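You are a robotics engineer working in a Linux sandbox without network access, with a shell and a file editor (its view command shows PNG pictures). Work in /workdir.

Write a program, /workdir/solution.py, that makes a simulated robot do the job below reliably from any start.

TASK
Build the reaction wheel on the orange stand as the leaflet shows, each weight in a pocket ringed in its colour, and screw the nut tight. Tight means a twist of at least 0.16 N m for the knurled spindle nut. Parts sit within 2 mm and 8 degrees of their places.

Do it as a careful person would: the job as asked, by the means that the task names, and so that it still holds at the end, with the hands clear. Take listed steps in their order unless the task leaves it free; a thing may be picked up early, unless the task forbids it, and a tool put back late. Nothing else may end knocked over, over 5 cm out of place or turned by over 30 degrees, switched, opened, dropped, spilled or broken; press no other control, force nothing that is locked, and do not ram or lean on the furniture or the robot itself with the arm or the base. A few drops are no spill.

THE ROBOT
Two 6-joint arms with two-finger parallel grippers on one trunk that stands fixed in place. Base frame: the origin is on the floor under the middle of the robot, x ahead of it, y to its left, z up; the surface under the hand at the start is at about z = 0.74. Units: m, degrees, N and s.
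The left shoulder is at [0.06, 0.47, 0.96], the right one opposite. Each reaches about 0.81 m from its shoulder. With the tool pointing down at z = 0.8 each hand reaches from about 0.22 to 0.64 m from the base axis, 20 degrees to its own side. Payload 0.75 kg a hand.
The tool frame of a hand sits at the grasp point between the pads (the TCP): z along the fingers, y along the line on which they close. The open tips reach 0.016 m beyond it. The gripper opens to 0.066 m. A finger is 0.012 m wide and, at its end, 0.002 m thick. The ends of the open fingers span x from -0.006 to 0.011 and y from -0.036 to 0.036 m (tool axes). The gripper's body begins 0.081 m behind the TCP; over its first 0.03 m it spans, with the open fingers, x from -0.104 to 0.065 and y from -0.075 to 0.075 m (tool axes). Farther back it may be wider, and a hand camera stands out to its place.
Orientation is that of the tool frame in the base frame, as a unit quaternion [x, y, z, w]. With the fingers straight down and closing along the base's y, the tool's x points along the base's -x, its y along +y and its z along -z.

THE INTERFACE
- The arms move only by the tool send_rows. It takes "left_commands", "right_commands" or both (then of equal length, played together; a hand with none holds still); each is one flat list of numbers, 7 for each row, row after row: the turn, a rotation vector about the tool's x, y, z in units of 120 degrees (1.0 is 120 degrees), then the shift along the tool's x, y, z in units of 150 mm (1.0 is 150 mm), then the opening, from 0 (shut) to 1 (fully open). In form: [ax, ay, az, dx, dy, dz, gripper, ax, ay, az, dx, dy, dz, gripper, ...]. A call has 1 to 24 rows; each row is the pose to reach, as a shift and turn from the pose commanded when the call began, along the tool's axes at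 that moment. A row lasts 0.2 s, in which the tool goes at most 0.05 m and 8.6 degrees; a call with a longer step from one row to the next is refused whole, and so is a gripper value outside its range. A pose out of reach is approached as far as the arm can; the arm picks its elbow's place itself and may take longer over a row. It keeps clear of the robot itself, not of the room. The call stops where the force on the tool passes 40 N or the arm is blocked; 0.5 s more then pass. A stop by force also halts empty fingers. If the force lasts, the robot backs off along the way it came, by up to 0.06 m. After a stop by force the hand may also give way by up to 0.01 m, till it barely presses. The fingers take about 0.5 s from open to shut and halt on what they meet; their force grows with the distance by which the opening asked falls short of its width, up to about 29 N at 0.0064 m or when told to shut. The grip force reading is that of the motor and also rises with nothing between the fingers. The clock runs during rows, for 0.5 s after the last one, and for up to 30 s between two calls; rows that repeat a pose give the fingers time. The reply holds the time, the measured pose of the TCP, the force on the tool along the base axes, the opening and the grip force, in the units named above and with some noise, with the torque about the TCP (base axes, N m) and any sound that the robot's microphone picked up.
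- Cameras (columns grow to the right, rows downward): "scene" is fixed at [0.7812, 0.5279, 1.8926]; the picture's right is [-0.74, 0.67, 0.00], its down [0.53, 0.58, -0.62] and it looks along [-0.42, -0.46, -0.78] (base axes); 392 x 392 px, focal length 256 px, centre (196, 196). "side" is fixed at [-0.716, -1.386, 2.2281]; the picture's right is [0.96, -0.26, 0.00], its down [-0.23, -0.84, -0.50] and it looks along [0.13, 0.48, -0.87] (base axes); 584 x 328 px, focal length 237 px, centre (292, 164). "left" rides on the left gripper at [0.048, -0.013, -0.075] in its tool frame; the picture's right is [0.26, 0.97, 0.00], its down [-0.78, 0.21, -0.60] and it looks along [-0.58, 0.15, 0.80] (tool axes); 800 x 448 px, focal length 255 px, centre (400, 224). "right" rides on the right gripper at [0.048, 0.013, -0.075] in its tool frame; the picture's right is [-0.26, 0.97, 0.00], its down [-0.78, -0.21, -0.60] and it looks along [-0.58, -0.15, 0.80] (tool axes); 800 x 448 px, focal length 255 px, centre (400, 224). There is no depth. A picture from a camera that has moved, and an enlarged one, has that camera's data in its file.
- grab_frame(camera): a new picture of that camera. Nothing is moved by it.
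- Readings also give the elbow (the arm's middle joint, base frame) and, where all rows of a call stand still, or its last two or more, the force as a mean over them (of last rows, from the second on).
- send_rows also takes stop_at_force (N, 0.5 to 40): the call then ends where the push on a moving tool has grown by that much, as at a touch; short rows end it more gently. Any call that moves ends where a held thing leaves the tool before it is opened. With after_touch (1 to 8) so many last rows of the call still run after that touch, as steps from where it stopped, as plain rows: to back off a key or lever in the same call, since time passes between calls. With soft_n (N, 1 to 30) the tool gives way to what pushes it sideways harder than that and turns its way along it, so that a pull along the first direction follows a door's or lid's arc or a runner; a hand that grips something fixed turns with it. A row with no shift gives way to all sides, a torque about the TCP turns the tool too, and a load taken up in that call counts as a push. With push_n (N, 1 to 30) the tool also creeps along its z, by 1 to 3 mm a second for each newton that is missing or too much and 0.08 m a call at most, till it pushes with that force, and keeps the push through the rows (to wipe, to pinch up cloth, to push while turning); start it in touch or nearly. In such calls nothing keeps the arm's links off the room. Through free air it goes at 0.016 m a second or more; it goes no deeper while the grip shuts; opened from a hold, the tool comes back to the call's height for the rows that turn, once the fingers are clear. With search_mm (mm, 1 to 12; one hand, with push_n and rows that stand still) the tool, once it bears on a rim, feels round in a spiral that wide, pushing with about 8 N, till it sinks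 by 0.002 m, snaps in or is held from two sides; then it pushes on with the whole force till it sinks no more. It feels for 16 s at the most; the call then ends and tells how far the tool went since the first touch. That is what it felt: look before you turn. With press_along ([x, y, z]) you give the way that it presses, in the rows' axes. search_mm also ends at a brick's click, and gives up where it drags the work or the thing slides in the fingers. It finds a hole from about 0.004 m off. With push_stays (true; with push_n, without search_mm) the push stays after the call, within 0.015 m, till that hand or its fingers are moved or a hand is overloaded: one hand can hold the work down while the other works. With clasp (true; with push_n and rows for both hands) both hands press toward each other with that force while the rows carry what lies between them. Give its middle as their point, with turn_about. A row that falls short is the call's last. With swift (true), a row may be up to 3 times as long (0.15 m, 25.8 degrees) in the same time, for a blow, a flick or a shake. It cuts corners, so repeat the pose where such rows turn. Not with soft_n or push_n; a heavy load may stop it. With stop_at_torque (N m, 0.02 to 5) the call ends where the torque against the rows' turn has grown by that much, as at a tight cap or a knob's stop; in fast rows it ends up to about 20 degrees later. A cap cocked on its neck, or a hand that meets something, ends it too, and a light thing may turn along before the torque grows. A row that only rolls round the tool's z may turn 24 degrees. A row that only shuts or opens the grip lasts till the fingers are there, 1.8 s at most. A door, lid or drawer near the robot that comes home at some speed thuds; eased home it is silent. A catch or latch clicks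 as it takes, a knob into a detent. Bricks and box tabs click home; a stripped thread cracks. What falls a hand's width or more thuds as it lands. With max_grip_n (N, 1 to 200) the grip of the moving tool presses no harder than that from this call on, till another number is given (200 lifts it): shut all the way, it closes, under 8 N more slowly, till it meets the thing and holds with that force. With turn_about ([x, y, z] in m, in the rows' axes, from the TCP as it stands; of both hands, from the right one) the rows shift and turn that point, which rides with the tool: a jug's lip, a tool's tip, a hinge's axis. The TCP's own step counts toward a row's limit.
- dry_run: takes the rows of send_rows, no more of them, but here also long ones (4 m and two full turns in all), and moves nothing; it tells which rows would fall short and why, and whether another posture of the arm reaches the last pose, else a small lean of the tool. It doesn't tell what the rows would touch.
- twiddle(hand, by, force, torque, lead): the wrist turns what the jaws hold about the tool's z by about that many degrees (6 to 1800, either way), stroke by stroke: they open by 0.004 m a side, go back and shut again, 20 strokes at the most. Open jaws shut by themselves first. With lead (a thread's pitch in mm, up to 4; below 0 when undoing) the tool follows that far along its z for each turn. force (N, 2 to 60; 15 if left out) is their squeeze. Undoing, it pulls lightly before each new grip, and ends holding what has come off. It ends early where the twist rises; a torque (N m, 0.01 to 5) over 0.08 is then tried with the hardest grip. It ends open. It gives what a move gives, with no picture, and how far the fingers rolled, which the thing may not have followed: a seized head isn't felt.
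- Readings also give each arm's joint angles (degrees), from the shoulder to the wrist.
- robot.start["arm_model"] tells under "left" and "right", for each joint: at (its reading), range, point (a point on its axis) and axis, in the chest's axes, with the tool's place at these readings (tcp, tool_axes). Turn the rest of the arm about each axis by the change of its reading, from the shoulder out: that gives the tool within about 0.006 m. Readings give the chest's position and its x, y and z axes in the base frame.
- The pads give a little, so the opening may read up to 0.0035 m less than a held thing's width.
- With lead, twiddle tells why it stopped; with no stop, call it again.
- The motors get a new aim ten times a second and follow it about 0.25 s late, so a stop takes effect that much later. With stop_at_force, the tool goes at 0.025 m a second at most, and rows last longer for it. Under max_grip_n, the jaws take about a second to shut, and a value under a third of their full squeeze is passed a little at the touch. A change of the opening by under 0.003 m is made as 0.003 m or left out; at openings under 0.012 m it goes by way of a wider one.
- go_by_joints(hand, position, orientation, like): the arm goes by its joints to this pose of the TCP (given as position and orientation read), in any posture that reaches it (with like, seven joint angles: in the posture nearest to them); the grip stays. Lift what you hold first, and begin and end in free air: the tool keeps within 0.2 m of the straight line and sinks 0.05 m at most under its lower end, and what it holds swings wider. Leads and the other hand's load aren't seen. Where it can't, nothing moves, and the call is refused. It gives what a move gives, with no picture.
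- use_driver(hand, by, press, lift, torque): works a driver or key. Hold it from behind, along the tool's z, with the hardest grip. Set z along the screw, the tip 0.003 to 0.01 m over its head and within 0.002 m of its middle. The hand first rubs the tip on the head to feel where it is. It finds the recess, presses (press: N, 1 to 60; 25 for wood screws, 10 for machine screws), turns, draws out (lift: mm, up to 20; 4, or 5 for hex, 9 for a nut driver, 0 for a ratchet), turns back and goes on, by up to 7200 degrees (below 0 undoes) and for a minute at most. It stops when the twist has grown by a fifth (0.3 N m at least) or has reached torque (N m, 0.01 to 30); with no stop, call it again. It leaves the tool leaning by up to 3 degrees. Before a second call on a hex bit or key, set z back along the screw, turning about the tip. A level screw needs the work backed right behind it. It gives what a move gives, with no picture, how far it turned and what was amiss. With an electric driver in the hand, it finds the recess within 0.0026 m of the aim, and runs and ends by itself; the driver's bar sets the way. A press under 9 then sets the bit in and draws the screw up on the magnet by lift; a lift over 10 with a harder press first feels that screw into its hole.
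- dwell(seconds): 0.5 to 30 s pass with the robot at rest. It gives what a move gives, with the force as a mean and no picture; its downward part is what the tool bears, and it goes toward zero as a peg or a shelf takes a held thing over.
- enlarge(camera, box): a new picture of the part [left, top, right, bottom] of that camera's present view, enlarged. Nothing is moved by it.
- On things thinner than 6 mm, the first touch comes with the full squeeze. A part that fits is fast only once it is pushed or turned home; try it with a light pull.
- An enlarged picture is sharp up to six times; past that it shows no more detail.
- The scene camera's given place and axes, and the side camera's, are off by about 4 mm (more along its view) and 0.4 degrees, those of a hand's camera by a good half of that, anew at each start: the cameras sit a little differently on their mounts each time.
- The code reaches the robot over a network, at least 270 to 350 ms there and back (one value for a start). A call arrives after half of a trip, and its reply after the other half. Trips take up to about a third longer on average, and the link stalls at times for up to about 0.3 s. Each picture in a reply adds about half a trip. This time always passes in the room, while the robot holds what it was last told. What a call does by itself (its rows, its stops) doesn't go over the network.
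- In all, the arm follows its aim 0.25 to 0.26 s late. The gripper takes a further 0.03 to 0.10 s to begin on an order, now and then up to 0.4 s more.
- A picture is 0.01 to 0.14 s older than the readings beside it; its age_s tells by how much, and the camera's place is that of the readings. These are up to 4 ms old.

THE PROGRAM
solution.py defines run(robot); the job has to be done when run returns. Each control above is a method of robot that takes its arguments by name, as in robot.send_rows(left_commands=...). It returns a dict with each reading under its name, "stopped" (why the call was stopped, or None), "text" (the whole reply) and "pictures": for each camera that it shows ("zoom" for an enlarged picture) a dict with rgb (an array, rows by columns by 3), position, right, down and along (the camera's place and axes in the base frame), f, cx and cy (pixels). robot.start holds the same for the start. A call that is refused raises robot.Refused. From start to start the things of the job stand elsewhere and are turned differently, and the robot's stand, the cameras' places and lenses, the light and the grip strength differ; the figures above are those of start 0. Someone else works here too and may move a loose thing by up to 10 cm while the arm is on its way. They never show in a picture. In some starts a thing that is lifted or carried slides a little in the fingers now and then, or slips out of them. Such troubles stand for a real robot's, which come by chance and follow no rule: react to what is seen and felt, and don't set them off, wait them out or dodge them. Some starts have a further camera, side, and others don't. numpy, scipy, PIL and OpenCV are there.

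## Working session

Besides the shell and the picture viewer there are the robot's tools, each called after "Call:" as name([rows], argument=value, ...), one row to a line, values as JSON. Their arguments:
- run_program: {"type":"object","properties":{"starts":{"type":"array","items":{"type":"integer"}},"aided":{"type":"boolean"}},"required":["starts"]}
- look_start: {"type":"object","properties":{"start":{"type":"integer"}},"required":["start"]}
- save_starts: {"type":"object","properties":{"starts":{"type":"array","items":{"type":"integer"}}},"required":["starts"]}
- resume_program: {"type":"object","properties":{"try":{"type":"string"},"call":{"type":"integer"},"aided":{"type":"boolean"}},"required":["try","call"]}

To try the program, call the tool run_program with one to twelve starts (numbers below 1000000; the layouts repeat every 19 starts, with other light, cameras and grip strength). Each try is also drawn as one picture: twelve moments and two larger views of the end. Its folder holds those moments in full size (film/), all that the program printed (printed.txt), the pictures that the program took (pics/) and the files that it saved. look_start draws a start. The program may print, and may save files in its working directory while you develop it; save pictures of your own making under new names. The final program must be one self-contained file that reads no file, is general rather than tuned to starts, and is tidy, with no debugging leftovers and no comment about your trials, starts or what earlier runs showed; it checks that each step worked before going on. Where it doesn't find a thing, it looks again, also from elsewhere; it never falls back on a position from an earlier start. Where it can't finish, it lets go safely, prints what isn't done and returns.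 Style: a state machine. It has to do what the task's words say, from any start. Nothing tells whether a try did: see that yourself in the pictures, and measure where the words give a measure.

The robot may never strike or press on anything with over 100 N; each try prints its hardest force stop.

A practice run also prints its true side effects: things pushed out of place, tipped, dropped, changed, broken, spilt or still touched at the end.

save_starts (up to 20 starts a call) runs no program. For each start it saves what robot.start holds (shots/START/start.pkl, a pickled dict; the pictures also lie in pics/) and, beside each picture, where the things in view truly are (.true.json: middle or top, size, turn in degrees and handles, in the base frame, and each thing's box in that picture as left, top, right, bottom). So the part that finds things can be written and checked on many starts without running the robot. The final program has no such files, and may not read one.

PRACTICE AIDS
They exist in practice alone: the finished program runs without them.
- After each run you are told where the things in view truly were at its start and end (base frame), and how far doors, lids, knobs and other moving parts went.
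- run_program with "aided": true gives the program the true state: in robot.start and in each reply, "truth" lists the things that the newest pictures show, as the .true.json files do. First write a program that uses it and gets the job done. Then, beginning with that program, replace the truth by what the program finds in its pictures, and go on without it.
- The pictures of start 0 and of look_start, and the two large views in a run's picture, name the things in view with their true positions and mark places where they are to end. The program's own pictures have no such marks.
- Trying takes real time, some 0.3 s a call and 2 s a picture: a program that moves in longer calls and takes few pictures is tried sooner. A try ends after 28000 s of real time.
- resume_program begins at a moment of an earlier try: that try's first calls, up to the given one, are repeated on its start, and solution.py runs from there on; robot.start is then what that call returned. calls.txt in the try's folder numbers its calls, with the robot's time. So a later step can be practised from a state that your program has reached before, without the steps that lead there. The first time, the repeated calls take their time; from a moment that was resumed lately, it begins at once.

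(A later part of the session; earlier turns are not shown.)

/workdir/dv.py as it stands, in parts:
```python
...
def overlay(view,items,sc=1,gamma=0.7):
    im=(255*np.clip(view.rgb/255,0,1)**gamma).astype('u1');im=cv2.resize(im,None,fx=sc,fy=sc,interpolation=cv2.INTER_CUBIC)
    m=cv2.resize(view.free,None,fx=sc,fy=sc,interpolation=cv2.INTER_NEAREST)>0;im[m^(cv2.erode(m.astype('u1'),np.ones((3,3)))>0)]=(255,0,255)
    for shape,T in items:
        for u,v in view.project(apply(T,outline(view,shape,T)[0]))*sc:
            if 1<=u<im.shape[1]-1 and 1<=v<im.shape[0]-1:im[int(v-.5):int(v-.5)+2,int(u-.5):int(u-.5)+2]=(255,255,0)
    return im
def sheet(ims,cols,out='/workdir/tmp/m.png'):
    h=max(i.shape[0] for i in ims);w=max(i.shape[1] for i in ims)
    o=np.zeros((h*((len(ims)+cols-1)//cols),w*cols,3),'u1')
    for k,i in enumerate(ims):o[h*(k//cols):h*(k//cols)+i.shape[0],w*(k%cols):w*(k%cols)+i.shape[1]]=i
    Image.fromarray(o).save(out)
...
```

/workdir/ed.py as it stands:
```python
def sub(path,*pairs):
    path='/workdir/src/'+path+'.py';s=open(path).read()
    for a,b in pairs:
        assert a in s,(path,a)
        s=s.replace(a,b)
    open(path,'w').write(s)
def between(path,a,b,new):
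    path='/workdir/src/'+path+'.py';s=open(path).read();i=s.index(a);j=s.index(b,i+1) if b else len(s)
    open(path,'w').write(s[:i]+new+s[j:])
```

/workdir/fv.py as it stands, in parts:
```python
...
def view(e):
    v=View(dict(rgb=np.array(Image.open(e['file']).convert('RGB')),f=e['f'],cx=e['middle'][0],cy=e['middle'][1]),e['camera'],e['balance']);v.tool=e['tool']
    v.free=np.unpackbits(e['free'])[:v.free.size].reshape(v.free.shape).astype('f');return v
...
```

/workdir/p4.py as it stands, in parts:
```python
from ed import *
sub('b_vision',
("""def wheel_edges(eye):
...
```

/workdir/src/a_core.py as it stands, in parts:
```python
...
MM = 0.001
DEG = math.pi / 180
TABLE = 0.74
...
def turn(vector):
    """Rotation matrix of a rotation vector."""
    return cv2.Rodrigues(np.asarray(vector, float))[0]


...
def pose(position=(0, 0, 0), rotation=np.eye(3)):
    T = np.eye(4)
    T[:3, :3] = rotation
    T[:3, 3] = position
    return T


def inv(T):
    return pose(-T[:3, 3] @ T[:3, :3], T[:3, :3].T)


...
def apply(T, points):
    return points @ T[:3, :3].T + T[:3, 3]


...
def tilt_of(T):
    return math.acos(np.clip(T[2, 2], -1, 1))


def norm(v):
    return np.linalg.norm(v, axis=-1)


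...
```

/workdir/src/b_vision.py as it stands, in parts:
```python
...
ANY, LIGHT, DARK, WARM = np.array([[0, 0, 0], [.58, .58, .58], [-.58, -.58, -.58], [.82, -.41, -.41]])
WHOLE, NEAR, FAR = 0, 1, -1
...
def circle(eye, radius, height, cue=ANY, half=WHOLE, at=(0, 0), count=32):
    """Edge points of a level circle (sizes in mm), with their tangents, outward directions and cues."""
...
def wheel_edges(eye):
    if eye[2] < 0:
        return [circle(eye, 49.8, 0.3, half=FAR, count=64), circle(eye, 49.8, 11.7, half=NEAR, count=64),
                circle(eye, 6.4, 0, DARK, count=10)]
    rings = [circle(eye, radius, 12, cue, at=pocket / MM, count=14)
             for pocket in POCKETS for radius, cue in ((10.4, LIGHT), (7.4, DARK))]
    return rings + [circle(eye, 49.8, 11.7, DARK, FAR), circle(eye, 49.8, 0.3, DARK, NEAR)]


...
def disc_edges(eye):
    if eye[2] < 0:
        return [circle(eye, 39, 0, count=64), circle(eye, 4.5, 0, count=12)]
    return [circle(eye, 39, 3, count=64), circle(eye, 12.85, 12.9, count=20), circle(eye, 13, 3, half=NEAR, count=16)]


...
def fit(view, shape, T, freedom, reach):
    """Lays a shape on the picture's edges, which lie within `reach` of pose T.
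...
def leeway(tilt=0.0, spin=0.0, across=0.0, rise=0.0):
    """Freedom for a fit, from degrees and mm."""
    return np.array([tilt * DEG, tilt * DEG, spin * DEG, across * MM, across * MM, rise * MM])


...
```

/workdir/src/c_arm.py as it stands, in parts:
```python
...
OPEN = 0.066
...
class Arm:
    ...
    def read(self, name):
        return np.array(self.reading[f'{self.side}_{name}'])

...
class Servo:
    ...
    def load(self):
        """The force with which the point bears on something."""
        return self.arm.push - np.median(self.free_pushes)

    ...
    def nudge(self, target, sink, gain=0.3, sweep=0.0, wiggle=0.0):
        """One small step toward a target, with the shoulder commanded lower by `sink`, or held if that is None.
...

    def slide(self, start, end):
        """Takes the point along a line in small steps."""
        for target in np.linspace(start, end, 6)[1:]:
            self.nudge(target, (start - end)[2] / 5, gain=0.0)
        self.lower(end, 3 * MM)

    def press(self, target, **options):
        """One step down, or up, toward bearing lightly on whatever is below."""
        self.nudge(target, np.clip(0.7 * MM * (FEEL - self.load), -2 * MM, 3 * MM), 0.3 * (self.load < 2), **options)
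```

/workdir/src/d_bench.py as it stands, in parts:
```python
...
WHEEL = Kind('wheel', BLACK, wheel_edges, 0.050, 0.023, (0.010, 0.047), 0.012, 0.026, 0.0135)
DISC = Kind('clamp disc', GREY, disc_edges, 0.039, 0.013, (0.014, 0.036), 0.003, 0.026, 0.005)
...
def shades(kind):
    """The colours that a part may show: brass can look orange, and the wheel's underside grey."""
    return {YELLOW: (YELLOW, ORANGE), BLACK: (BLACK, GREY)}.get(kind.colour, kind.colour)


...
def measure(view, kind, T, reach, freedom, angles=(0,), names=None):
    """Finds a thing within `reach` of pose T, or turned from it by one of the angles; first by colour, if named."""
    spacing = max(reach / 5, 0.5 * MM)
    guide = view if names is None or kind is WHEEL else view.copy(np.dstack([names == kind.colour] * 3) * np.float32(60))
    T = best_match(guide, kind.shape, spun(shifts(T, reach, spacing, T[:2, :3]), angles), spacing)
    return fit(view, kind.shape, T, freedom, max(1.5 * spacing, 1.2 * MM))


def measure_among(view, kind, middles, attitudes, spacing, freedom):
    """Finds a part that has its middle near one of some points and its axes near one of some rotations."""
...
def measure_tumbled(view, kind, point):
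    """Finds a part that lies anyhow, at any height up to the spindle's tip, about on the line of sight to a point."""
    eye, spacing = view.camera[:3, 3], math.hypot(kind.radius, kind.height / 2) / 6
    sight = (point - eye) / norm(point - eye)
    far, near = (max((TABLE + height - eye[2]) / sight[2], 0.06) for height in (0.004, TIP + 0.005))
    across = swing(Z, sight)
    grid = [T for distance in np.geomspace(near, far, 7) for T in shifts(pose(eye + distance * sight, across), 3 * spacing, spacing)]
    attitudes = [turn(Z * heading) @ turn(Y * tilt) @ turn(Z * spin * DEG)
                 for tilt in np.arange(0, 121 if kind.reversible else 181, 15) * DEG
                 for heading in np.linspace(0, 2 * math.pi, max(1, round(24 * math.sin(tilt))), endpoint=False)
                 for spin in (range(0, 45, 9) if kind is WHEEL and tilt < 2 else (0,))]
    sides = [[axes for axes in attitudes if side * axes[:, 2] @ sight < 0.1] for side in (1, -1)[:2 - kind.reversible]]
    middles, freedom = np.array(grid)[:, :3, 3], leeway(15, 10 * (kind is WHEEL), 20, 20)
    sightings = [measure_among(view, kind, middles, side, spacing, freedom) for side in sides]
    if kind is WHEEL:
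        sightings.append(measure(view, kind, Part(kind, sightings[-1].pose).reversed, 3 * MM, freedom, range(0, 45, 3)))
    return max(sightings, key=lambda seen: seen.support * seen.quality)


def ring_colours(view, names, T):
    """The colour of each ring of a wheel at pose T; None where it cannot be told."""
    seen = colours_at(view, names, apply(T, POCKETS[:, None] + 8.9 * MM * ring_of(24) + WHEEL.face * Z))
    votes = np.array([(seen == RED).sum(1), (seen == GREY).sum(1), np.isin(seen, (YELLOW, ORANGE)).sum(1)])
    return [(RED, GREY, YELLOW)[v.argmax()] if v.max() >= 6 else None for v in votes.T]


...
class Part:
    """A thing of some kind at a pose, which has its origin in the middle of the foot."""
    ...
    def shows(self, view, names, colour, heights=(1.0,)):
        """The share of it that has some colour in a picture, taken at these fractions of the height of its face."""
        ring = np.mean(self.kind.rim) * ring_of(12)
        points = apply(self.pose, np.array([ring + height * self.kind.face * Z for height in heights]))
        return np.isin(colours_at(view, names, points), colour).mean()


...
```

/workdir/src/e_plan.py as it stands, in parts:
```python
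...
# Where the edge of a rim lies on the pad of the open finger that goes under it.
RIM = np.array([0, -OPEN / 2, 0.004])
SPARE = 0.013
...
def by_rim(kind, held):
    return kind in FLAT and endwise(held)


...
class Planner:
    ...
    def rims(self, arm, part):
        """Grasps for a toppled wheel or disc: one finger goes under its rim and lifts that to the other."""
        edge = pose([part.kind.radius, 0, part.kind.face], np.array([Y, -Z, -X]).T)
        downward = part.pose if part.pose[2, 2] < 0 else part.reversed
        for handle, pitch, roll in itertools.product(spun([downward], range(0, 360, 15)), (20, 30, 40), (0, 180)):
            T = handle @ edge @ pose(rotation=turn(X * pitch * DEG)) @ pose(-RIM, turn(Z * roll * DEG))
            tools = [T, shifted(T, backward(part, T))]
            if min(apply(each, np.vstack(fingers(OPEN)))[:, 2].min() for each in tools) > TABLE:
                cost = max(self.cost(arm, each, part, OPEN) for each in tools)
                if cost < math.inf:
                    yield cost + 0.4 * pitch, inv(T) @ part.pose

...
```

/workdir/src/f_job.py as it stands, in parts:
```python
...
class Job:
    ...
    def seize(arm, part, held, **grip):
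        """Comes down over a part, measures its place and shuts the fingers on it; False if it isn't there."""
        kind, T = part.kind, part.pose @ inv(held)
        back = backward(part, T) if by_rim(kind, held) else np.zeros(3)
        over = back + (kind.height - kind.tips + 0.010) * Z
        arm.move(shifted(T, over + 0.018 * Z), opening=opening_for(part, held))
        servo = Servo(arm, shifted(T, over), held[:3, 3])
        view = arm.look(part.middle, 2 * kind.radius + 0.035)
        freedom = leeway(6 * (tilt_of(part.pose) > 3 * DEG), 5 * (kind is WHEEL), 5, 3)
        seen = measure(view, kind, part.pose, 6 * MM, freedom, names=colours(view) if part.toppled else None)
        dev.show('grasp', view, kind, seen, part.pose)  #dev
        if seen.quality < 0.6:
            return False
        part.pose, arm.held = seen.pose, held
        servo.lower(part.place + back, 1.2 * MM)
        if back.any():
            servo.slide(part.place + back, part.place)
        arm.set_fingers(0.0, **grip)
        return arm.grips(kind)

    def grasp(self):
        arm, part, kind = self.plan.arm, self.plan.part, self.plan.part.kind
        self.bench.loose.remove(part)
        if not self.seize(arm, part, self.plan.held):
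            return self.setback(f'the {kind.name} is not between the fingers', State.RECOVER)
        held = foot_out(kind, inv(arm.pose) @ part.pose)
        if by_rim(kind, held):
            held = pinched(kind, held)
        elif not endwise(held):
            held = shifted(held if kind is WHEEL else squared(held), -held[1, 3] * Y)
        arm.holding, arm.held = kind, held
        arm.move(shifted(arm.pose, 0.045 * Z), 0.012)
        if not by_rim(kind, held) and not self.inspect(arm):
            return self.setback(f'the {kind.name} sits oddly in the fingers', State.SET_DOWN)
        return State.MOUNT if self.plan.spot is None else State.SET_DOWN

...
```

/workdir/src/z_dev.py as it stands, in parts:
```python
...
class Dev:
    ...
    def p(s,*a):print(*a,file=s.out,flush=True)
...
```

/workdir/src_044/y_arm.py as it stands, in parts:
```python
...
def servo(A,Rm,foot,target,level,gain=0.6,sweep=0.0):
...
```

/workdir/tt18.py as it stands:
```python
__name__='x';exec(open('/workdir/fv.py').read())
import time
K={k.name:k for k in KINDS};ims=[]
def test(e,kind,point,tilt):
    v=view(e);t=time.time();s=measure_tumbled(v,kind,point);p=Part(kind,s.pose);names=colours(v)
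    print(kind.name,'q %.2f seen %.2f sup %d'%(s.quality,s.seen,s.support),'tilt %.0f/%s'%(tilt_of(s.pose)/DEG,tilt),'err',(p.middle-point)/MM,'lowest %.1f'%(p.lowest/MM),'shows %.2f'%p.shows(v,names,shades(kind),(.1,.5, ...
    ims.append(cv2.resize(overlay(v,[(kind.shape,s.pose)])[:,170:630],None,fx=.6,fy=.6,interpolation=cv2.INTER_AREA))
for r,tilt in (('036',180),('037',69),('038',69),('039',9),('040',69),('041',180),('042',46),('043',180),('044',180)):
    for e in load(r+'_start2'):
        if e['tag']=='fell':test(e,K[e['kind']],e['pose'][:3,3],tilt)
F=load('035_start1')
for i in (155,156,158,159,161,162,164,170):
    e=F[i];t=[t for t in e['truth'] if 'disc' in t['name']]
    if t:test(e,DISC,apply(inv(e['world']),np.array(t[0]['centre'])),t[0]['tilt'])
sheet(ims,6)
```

View /workdir/tmp/m.png

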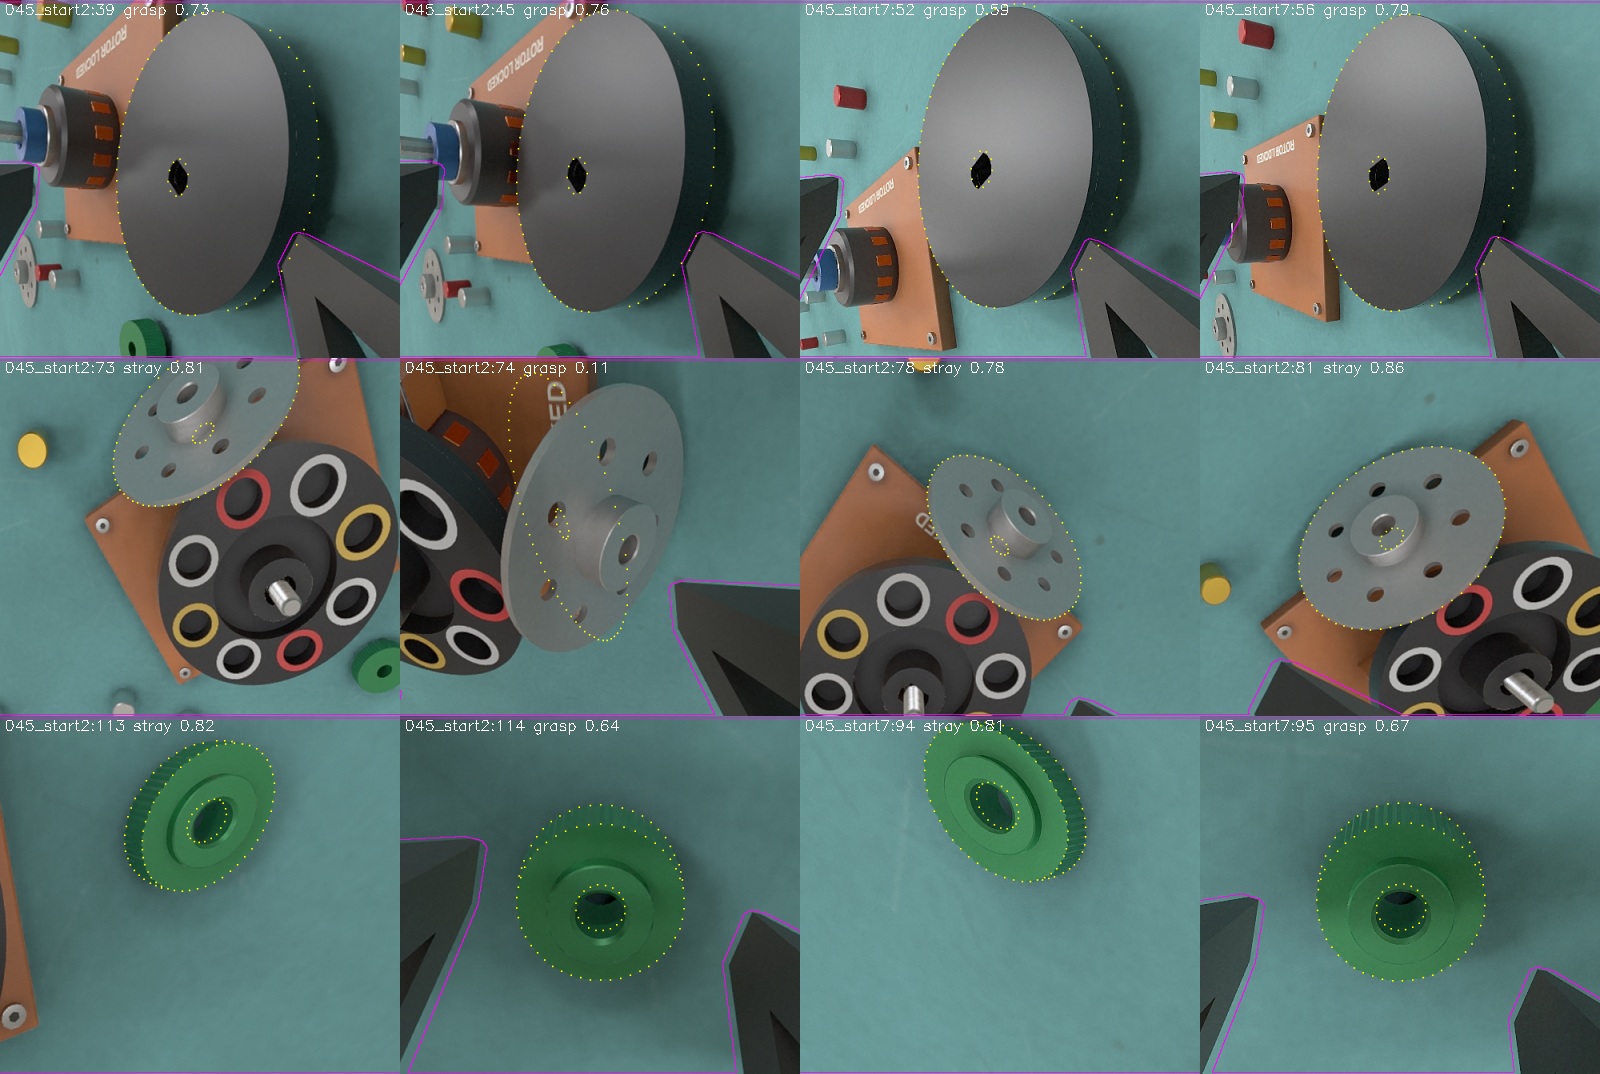

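```bash
cd /workdir && awk '/#91 grasp/,/SETBACK 582/' runs/045_start7/log.txt | cut -c1-150; cat > p6.py <<'E'
from ed import *
sub('b_vision',
("""        return [circle(eye, 49.8, 0.3, half=FAR, count=64), circle(eye, 49.8, 11.7, half=NEAR, count=64),
                circle(eye, 6.4, 0, DARK, count=10)]""","""        return [circle(eye, 49.8, 0.3, count=64), circle(eye, 49.8, 11.7, half=NEAR, count=16), circle(eye, 6.4, 0, DARK, count=10)]"""),
("""    return [circle(eye, 39, 3, count=64), circle(eye, 12.85, 12.9, count=20), circle(eye, 13, 3, half=NEAR, count=16)]""",
"""    return [circle(eye, 39, 3, count=64), circle(eye, 12.85, 12.9, count=20), circle(eye, 13, 3, half=NEAR, count=16),
            circle(eye, 4.5, 13, count=12)]"""))
between('d_bench',"    sides = [[axes","def ring_colours",'''    attitudes = [axes for axes in attitudes if axes[:, 2] @ sight < 0.1 or not kind.reversible]
    freedom = leeway(15, 10 * (kind is WHEEL), 20, 20)
    seen = measure_among(view, kind, np.array(grid)[:, :3, 3], attitudes, spacing, freedom)
    if kind.reversible:
        return seen
    # A round outline looks the same from below, and when it is turned half round the line of sight.
    part = Part(kind, seen.pose)
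    half_turn = pose(part.middle, turn(math.pi * (part.middle - eye) / norm(part.middle - eye))) @ pose(-part.middle)
    rough = [measure(view, kind, T, 6 * MM, freedom, range(0, 45, 3) if kind is WHEEL else (0,)).pose
             for each in (part, Part(kind, half_turn @ part.pose)) for T in (each.pose, each.reversed)]
    return max([seen] + [fit(view, kind.shape, T, freedom, 1.5 * MM) for T in rough],
               key=lambda each: each.quality * each.support * (Part(kind, each.pose).lowest > -8 * MM))


''')
between('c_arm',"    def slide","    def press","")
sub('f_job',("""        if back.any():
            servo.slide(part.place + back, part.place)
""","""        if by_rim(kind, held):
            # The lower finger rises a little with each step under the rim, so that it does not catch on the table.
            for target in np.linspace(part.place + back, part.place, 6)[1:]:
                arm.opening -= 3 * MM
                servo.nudge(target, back[2] / 5, gain=0.0)
"""))
sub('e_plan',("RIM = np.array([0, -OPEN / 2, 0.004])","RIM = np.array([0, -0.032, 0.004])"),("for each in tools) > TABLE:","for each in tools) > TABLE - 1 * MM:"))
E
python3 p6.py; python3 - <<'E'
s=open('/workdir/tt18.py').read()
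s=s.replace("sheet(ims,6)","""for r in ('045_start2','045_start7'):
    for e in load(r):
        if e['tag']=='stray':
            t=[t for t in e['truth'] if e['kind'].split()[-1] in t['name']]
            if t:test(e,K[e['kind']],apply(inv(e['world']),np.array(t[0]['centre'])),t[0]['tilt'])
sheet(ims[26:],7)""").replace("print(kind.name,","print(kind.name[:5],").replace("'shows %.2f'%p.shows(v,names,shades(kind),(.1,.5,.9)),'%.1fs'%(time.time()-t)","'shows %.1f'%p.shows(v,names,shades(kind),(.1,.5,.9))").replace("(p.middle-point)/MM,'lowest %.1f'%(p.lowest/MM)","'%.1f'%(norm(p.middle-point)/MM)")
open('/workdir/tt18.py','w').write(s)
E
python3 tt18.py
```

```text
  #91 grasp nut q 0.96 seen 1.00 off [-0.5  0.2  0. ] [ 0.1 -0.1 -0. ]
    570 m  -0.1   1.8 z  99.1 ( 15.7) lvl 101.0 load  0.4 sink  3.5 g 0.3 sw 0.0 trim [-0.5 -0.3] rot [ 0.4 -0.3  0.1]
    571 m  -1.2   1.7 z  94.0 ( 10.7) lvl  97.5 load -0.1 sink  3.5 g 0.3 sw 0.0 trim [-1.  -0.3] rot [ 0.3 -0.3  0.1]
    572 m  -0.1   1.9 z  90.7 (  7.3) lvl  94.0 load -0.1 sink  3.5 g 0.3 sw 0.0 trim [-1.5 -1.2] rot [ 0.3 -0.6  0.1]
    573 m   1.1   1.5 z  89.2 (  5.8) lvl  94.0 load -0.8 sink  0.0 g 0.3 sw 0.0 trim [-2.1 -1.2] rot [ 0.3 -0.8  0.2]
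    574 m   0.7   1.1 z  88.4 (  5.0) lvl  94.0 load -1.1 sink  0.0 g 0.3 sw 0.0 trim [-2.6 -0.4] rot [ 0.4 -0.7  0. ]
    575 m   0.1   0.4 z  87.2 (  3.8) lvl  94.0 load -1.4 sink  0.0 g 0.3 sw 0.0 trim [-2.9  0.1] rot [ 0.4 -0.6  0. ]
    576 m  -0.9  -1.0 z  84.4 (  1.1) lvl  91.3 load -1.9 sink  2.7 g 0.3 sw 0.0 trim [-3.   0.1] rot [ 0.3 -0.1 -0. ]
    577 m  -0.7  -1.1 z  84.4 (  1.1) lvl  91.3 load -1.9 sink  0.0 g 0.3 sw 0.0 trim [-2.7 -0.5] rot [ 0.3 -0.1 -0. ]
    578 m   1.1  -1.3 z  83.0 ( -0.4) lvl  89.8 load -1.7 sink  1.5 g 0.3 sw 0.0 trim [-2.4 -1. ] rot [ 0.4 -0.6  0. ]
  #92 held nut q 0.87 seen 0.87 foot [ 5.1  0.  20.7] change [-0.5  0.   0.7] [-0.3  0.1  0.1] gap 0.0282 26.8
== SET_DOWN call 581 t882
  !! 582 stopped in row 5 (left hand): the held thing left the tool; the commanded pose is now the measured one ['stopped in row 5 (left hand): the he
SETBACK 582 a part slipped out of the fingers
wheel q 0.93 seen 1.00 sup 69 tilt 179/180 err 1.4 shows 1.0
wheel q 0.92 seen 1.00 sup 68 tilt 179/180 err 1.5 shows 1.0
wheel q 0.40 seen 0.80 sup 26 tilt 103/69 err 21.9 shows 0.9
wheel q 0.96 seen 1.00 sup 244 tilt 69/69 err 0.9 shows 0.9
wheel q 0.18 seen 0.93 sup 43 tilt 61/69 err 58.1 shows 0.7
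wheel q 0.30 seen 1.00 sup 24 tilt 105/69 err 25.2 shows 0.8
wheel q 0.99 seen 1.00 sup 253 tilt 9/9 err 0.8 shows 0.7
wheel q 0.96 seen 1.00 sup 247 tilt 8/9 err 0.6 shows 0.7
wheel q 0.47 seen 0.89 sup 34 tilt 121/69 err 15.7 shows 0.9
wheel q 0.97 seen 1.00 sup 247 tilt 69/69 err 0.7 shows 0.9
nut q 0.94 seen 1.00 sup 99 tilt 178/180 err 1.1 shows 1.0
nut q 0.93 seen 1.00 sup 100 tilt 178/180 err 0.8 shows 1.0
nut q 0.95 seen 1.00 sup 92 tilt 46/46 err 1.4 shows 1.0
nut q 0.97 seen 1.00 sup 93 tilt 46/46 err 2.0 shows 1.0
nut q 0.93 seen 1.00 sup 100 tilt 178/180 err 1.0 shows 1.0
nut q 0.92 seen 1.00 sup 99 tilt 178/180 err 1.0 shows 1.0
nut q 0.96 seen 1.00 sup 107 tilt 180/180 err 1.9 shows 1.0
nut q 0.87 seen 1.00 sup 94 tilt 178/180 err 1.3 shows 1.0
clamp q 1.00 seen 0.26 sup 20 tilt 175/180 err 0.9 shows 0.1
clamp q 0.96 seen 1.00 sup 73 tilt 180/180 err 1.4 shows 0.7
clamp q 0.97 seen 1.00 sup 74 tilt 180/180 err 1.6 shows 0.7
clamp q 0.96 seen 0.93 sup 68 tilt 180/180 err 1.2 shows 0.7
clamp q 1.00 seen 1.00 sup 76 tilt 180/180 err 1.1 shows 0.7
clamp q 0.84 seen 1.00 sup 64 tilt 180/180 err 2.3 shows 0.7
clamp q 0.86 seen 1.00 sup 65 tilt 180/180 err 2.4 shows 0.8
clamp q 1.00 seen 1.00 sup 76 tilt 180/180 err 2.0 shows 0.8
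wheel q 0.93 seen 0.75 sup 55 tilt 180/180 err 0.4 shows 1.0
wheel q 0.90 seen 0.91 sup 66 tilt 180/180 err 1.5 shows 1.0
wheel q 0.97 seen 0.46 sup 33 tilt 179/180 err 1.6 shows 0.5
wheel q 0.85 seen 1.00 sup 67 tilt 179/180 err 1.6 shows 1.0
wheel q 0.87 seen 0.96 sup 65 tilt 179/180 err 1.9 shows 1.0
wheel q 0.21 seen 0.86 sup 47 tilt 22/26 err 7.1 shows 0.9
clamp q 0.95 seen 1.00 sup 72 tilt 180/180 err 1.6 shows 0.7
clamp q 0.81 seen 0.82 sup 50 tilt 135/65 err 5.7 shows 0.9
clamp q 0.60 seen 0.38 sup 24 tilt 65/65 err 27.8 shows 0.5
clamp q 0.78 seen 1.00 sup 59 tilt 125/65 err 4.1 shows 0.9
clamp q 0.00 seen 0.00 sup 0 tilt 0/65 err 75.5 shows 0.0
clamp q 0.48 seen 0.75 sup 37 tilt 61/65 err 7.1 shows 0.6
clamp q 0.88 seen 1.00 sup 67 tilt 171/65 err 8.1 shows 0.8
clamp q 0.91 seen 1.00 sup 69 tilt 180/180 err 1.3 shows 0.7
nut q 0.91 seen 1.00 sup 115 tilt 180/180 err 1.5 shows 1.0
nut q 0.88 seen 1.00 sup 110 tilt 89/90 err 1.6 shows 1.0
nut q 0.40 seen 0.66 sup 34 tilt 73/90 err 15.7 shows 0.4
nut q 1.00 seen 1.00 sup 113 tilt 90/90 err 2.8 shows 0.9
nut q 0.94 seen 1.00 sup 120 tilt 180/180 err 1.7 shows 1.0
wheel q 0.91 seen 0.60 sup 43 tilt 180/180 err 0.8 shows 0.6
wheel q 0.91 seen 0.57 sup 41 tilt 180/180 err 1.5 shows 0.6
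wheel q 0.89 seen 0.66 sup 47 tilt 180/180 err 1.1 shows 0.8
wheel q 0.96 seen 0.30 sup 23 tilt 178/180 err 6.1 shows 0.2
wheel q 0.65 seen 0.25 sup 13 tilt 110/180 err 59.5 shows 0.2
wheel q 0.90 seen 1.00 sup 69 tilt 180/180 err 2.6 shows 1.0
wheel q 0.92 seen 1.00 sup 73 tilt 180/180 err 1.8 shows 1.0
clamp q 0.93 seen 1.00 sup 96 tilt 35/35 err 0.9 shows 0.7
nut q 0.99 seen 1.00 sup 94 tilt 17/16 err 1.9 shows 0.9
nut q 0.94 seen 1.00 sup 120 tilt 180/180 err 2.2 shows 1.0
```

```bash
cd /workdir && cat > p7.py <<'E'
from ed import *
between('d_bench',"    attitudes = [axes for axes in attitudes","def ring_colours",'''    middles, freedom = np.array(grid)[:, :3, 3], leeway(15, 10 * (kind is WHEEL), 20, 20)
    top, underside = ([axes for axes in attitudes if side * axes[:, 2] @ sight < 0.1] for side in (1, -1))
    if kind.reversible:
        return measure_among(view, kind, middles, top, spacing, freedom)
    sightings = [measure_among(view, kind, middles, side, spacing, freedom) for side in (top, underside)]
    for T in [T for seen in sightings for T in look_alikes(Part(kind, seen.pose), eye)]:
        rough = measure(view, kind, T, 6 * MM, freedom, range(0, 45, 3) if kind is WHEEL else (0,))
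        sightings.append(fit(view, kind.shape, rough.pose, freedom, 1.5 * MM))
    return max(sightings, key=lambda seen: seen.quality * seen.support * (Part(kind, seen.pose).lowest > -8 * MM))


def look_alikes(part, eye):
    """The other poses in which a round part shows the same outline: turned over, or half round the line of sight."""
    half_turn = pose(part.middle, turn(math.pi * (part.middle - eye) / norm(part.middle - eye))) @ pose(-part.middle)
    return part.reversed, half_turn @ part.pose, half_turn @ part.reversed


''')
E
python3 p7.py; cat > tt20.py <<'E'
__name__='x';exec(open('/workdir/fv.py').read())
F=load('045_start2');ims=[]
for i in (73,78,81):
    e=F[i];v=view(e);eye=v.camera[:3,3];freedom=leeway(15,0,20,20)
    for T in [e['pose'],*look_alikes(Part(DISC,e['pose']),eye)]:
        r=measure(v,DISC,T,6*MM,freedom);s=fit(v,disc_edges,r.pose,freedom,1.5*MM)
        print(i,'%.0f -> %.0f q %.2f sup %d low %.0f'%(tilt_of(T)/DEG,tilt_of(s.pose)/DEG,s.quality,s.support,Part(DISC,s.pose).lowest/MM))
        ims.append(cv2.resize(overlay(v,[(disc_edges,s.pose)])[:,170:630],None,fx=.8,fy=.8,interpolation=cv2.INTER_AREA))
sheet(ims,4)
E
python3 tt20.py
```

```text
73 135 -> 135 q 0.81 sup 50 low 11
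73 45 -> 45 q 0.55 sup 49 low 11
73 118 -> 117 q 0.78 sup 46 low 3
73 62 -> 62 q 0.53 sup 45 low 5
78 125 -> 125 q 0.78 sup 59 low 7
78 55 -> 55 q 0.57 sup 59 low 7
78 118 -> 117 q 0.75 sup 57 low 5
78 62 -> 63 q 0.60 sup 62 low 5
81 117 -> 117 q 0.84 sup 64 low 2
81 63 -> 64 q 0.60 sup 62 low 2
81 171 -> 171 q 0.87 sup 66 low 25
81 9 -> 9 q 0.62 sup 64 low 31
```

View /workdir/tmp/m.png

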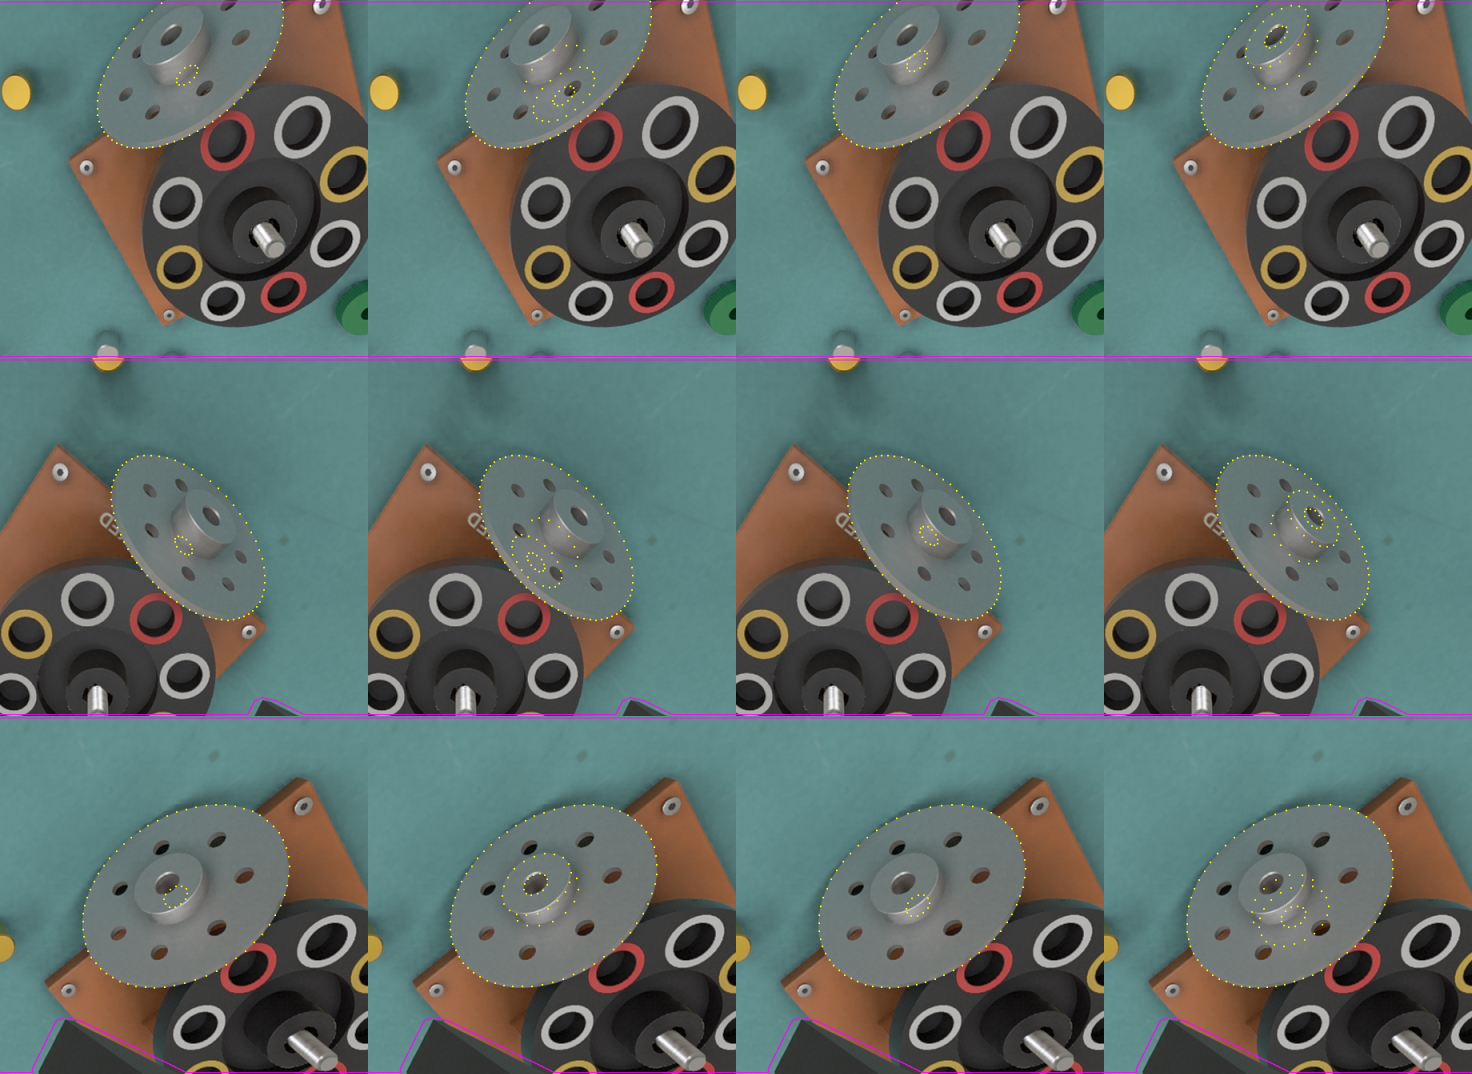

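```bash
cd /workdir && ls && wc -l src/*.py && cat build.py && cat src/a_core.py
```

```text
an11.py
ba.py
ba2.py
ba3.py
build.py
dv.py
ed.py
ef.py
em.py
em2.py
ep.py
fell.py
fit0.py
fv.py
g1.py
g2.py
g3.py
kin.py
lib0.py
lib1.py
lm.py
ls_.py
ly1.py
ly2.py
ly3.py
mk.sh
mont.py
mv.py
p1.py
p2.py
p3.py
p4.py
p5.py
p6.py
p7.py
pics
plot.py
runs
shots
sm.py
solution.py
src
src_024
src_032
src_033
src_044
st.py
start0
t1.py
t2.py
t3.py
tmp
tt.py
tt10.py
tt11.py
tt12.py
tt13.py
tt14.py
tt15.py
tt16.py
tt17.py
tt18.py
tt19.py
tt2.py
tt20.py
tt3.py
tt4.py
tt5.py
tt6.py
tt7.py
tt8.py
tt9.py
wide.py
   146 src/a_core.py
   281 src/b_vision.py
   250 src/c_arm.py
   364 src/d_bench.py
   228 src/e_plan.py
   592 src/f_job.py
    32 src/x1.py
    15 src/x10.py
    18 src/x11.py
    21 src/x12.py
    26 src/x13.py
    19 src/x14.py
    23 src/x15.py
    24 src/x15r.py
    21 src/x16.py
    15 src/x2.py
    51 src/x3.py
    54 src/x4.py
    23 src/x5.py
    27 src/x6.py
    28 src/x7.py
    50 src/x8.py
    18 src/x9.py
    40 src/x_exp.py
    51 src/y_arm.py
    82 src/z_dev.py
  2499 total
# build.py [final] | build.py dev [stop-expression] [run-folder call]
import sys,pickle,re
src=''.join(open(f'/workdir/src/{f}.py').read() for f in ('a_core','b_vision','c_arm','d_bench','e_plan','f_job'))
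if sys.argv[1]=='final':
    src=''.join(l for l in src.splitlines(True) if not l.rstrip().endswith('#dev'))
else:
    stop=sys.argv[2] if len(sys.argv)>2 else 'False';res=None
    if len(sys.argv)>3:res=pickle.dumps(pickle.load(open(f'/workdir/runs/{sys.argv[3]}/snaps.pkl','rb'))[int(sys.argv[4])])
    src+=f'\nSTOP=lambda job,state:{stop}\nRESUME={res!r}\nFROM={int(sys.argv[4]) if res else 0}\n'+open('/workdir/src/z_dev.py').read()
import os
if os.environ.get('X'):src+=open('/workdir/src/'+os.environ['X']+'.py').read()
open('/workdir/solution.py','w').write(src);compile(src,'solution.py','exec');print(len(src.splitlines()),'lines')
import copy
import enum
import functools
import itertools
import math
import operator
from collections import Counter, namedtuple

import cv2
import numpy as np
from scipy.optimize import least_squares
from scipy.spatial.transform import Rotation

MM = 0.001
DEG = math.pi / 180
TABLE = 0.74
X, Y, Z = np.eye(3)
first = operator.itemgetter(0)


# ---------------------------------------------------------------- poses

def turn(vector):
    """Rotation matrix of a rotation vector."""
    return cv2.Rodrigues(np.asarray(vector, float))[0]


def turn_of(matrix):
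    """Rotation vector of a rotation matrix."""
    return Rotation.from_matrix(matrix).as_rotvec()


def pose(position=(0, 0, 0), rotation=np.eye(3)):
    T = np.eye(4)
    T[:3, :3] = rotation
    T[:3, 3] = position
    return T


def inv(T):
    return pose(-T[:3, 3] @ T[:3, :3], T[:3, :3].T)


def step(twist):
    """Pose of a small motion given as (rotation vector, shift)."""
    return pose(twist[3:], turn(twist[:3]))


def step_between(A, B):
    """The motion from pose A to pose B, in the axes of A."""
    D = inv(A) @ B
    return np.r_[turn_of(D[:3, :3]), D[:3, 3]]


def apply(T, points):
    return points @ T[:3, :3].T + T[:3, 3]


def shifted(T, shift):
    return pose(T[:3, 3] + shift, T[:3, :3])


def raised(T, height):
    """Pose T, lifted to at least this height over the table."""
    return shifted(T, max(0.0, TABLE + height - T[2, 3]) * Z)


def swing(start, end):
    """The shortest rotation from one direction to another."""
    return Rotation.align_vectors([end], [start])[0].as_matrix()


def upright(T):
    """Pose T, turned the shortest way until its z points up."""
    return pose(T[:3, 3], swing(T[:3, 2], Z) @ T[:3, :3])


def levelled(T):
    """Pose T, turned the shortest way until its z points up or down."""
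    return pose(T[:3, 3], swing(T[:3, 2], np.sign(T[2, 2]) * Z) @ T[:3, :3])


def tilt_of(T):
    return math.acos(np.clip(T[2, 2], -1, 1))


def norm(v):
    return np.linalg.norm(v, axis=-1)


def wrap(angle, period=2 * math.pi):
    return (angle + period / 2) % period - period / 2


# ---------------------------------------------------------------- arm geometry

SHOULDER = {'left': np.array([0.06, 0.47, 0.96]), 'right': np.array([0.06, -0.47, 0.96])}
UPPER_ARM, ELBOW_OFFSET, FOREARM, HAND = 0.3, 0.05955, 0.3, 0.1998
LINKS = np.array([[0, 0, 0], [0, 0, 0], [ELBOW_OFFSET, 0, UPPER_ARM], [0, 0, FOREARM], [0, 0, 0], [0, 0, HAND]])
AXES = np.array([Z, Y, Y, Z, Y, Z])
FINGERS_DOWN = np.diag([-1.0, 1.0, -1.0])


def leans_far(T):
    return T[2, 2] > -math.cos(48 * DEG)


def forward(q):
    """Tool pose relative to the shoulder, with the joints' axes and places."""
    R, p, axes, places = np.eye(3), np.zeros(3), [], []
    for link, axis, angle in zip(LINKS, AXES, q):
        p = p + R @ link
        axes.append(R @ axis)
        places.append(p)
        R = R @ turn(axis * angle)
    return pose(p, R), np.array(axes), np.array(places)


def inverse(T):
    """Joint angles (elbow up, wrist bent down) for a tool pose relative to the shoulder."""
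    wrist = T[:3, 3] - HAND * T[:3, 2]
    upper, lean = math.hypot(ELBOW_OFFSET, UPPER_ARM), math.atan2(ELBOW_OFFSET, UPPER_ARM)
    bend = math.acos(np.clip((wrist @ wrist - upper ** 2 - FOREARM ** 2) / (2 * upper * FOREARM), -1, 1))
    base = math.atan2(wrist[1], wrist[0])
    shoulder = (math.atan2(norm(wrist[:2]), wrist[2]) - lean
                - math.atan2(FOREARM * math.sin(bend), upper + FOREARM * math.cos(bend)))
    M = (turn(Z * base) @ turn(Y * (shoulder + bend + lean))).T @ T[:3, :3]
    return np.array([base, shoulder, bend + lean, math.atan2(M[1, 2], M[0, 2]),
                     math.acos(np.clip(M[2, 2], -1, 1)), math.atan2(M[2, 1], -M[2, 0])])


def route(start, goal, count):
    """Joint angles that take the tool along a straight line, turning as the joints would."""
    origin, end = forward(start)[0][:3, 3], forward(goal)[0][:3, 3]
    return [inverse(pose(origin + share * (end - origin), forward(start + share * (goal - start))[0][:3, :3]))
            for share in np.arange(1, count + 1) / count]


def bearing(side, point):
    d = np.asarray(point)[:2] - SHOULDER[side][:2]
    return math.atan2(d[1], d[0])


def aimed(side, point, lean=0.0, roll=0.0):
    """Tool axes at a point: fingers down, leaning away from the shoulder, then turned about the vertical."""
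    return turn(Z * (bearing(side, point) + roll)) @ turn(-Y * lean) @ FINGERS_DOWN
```

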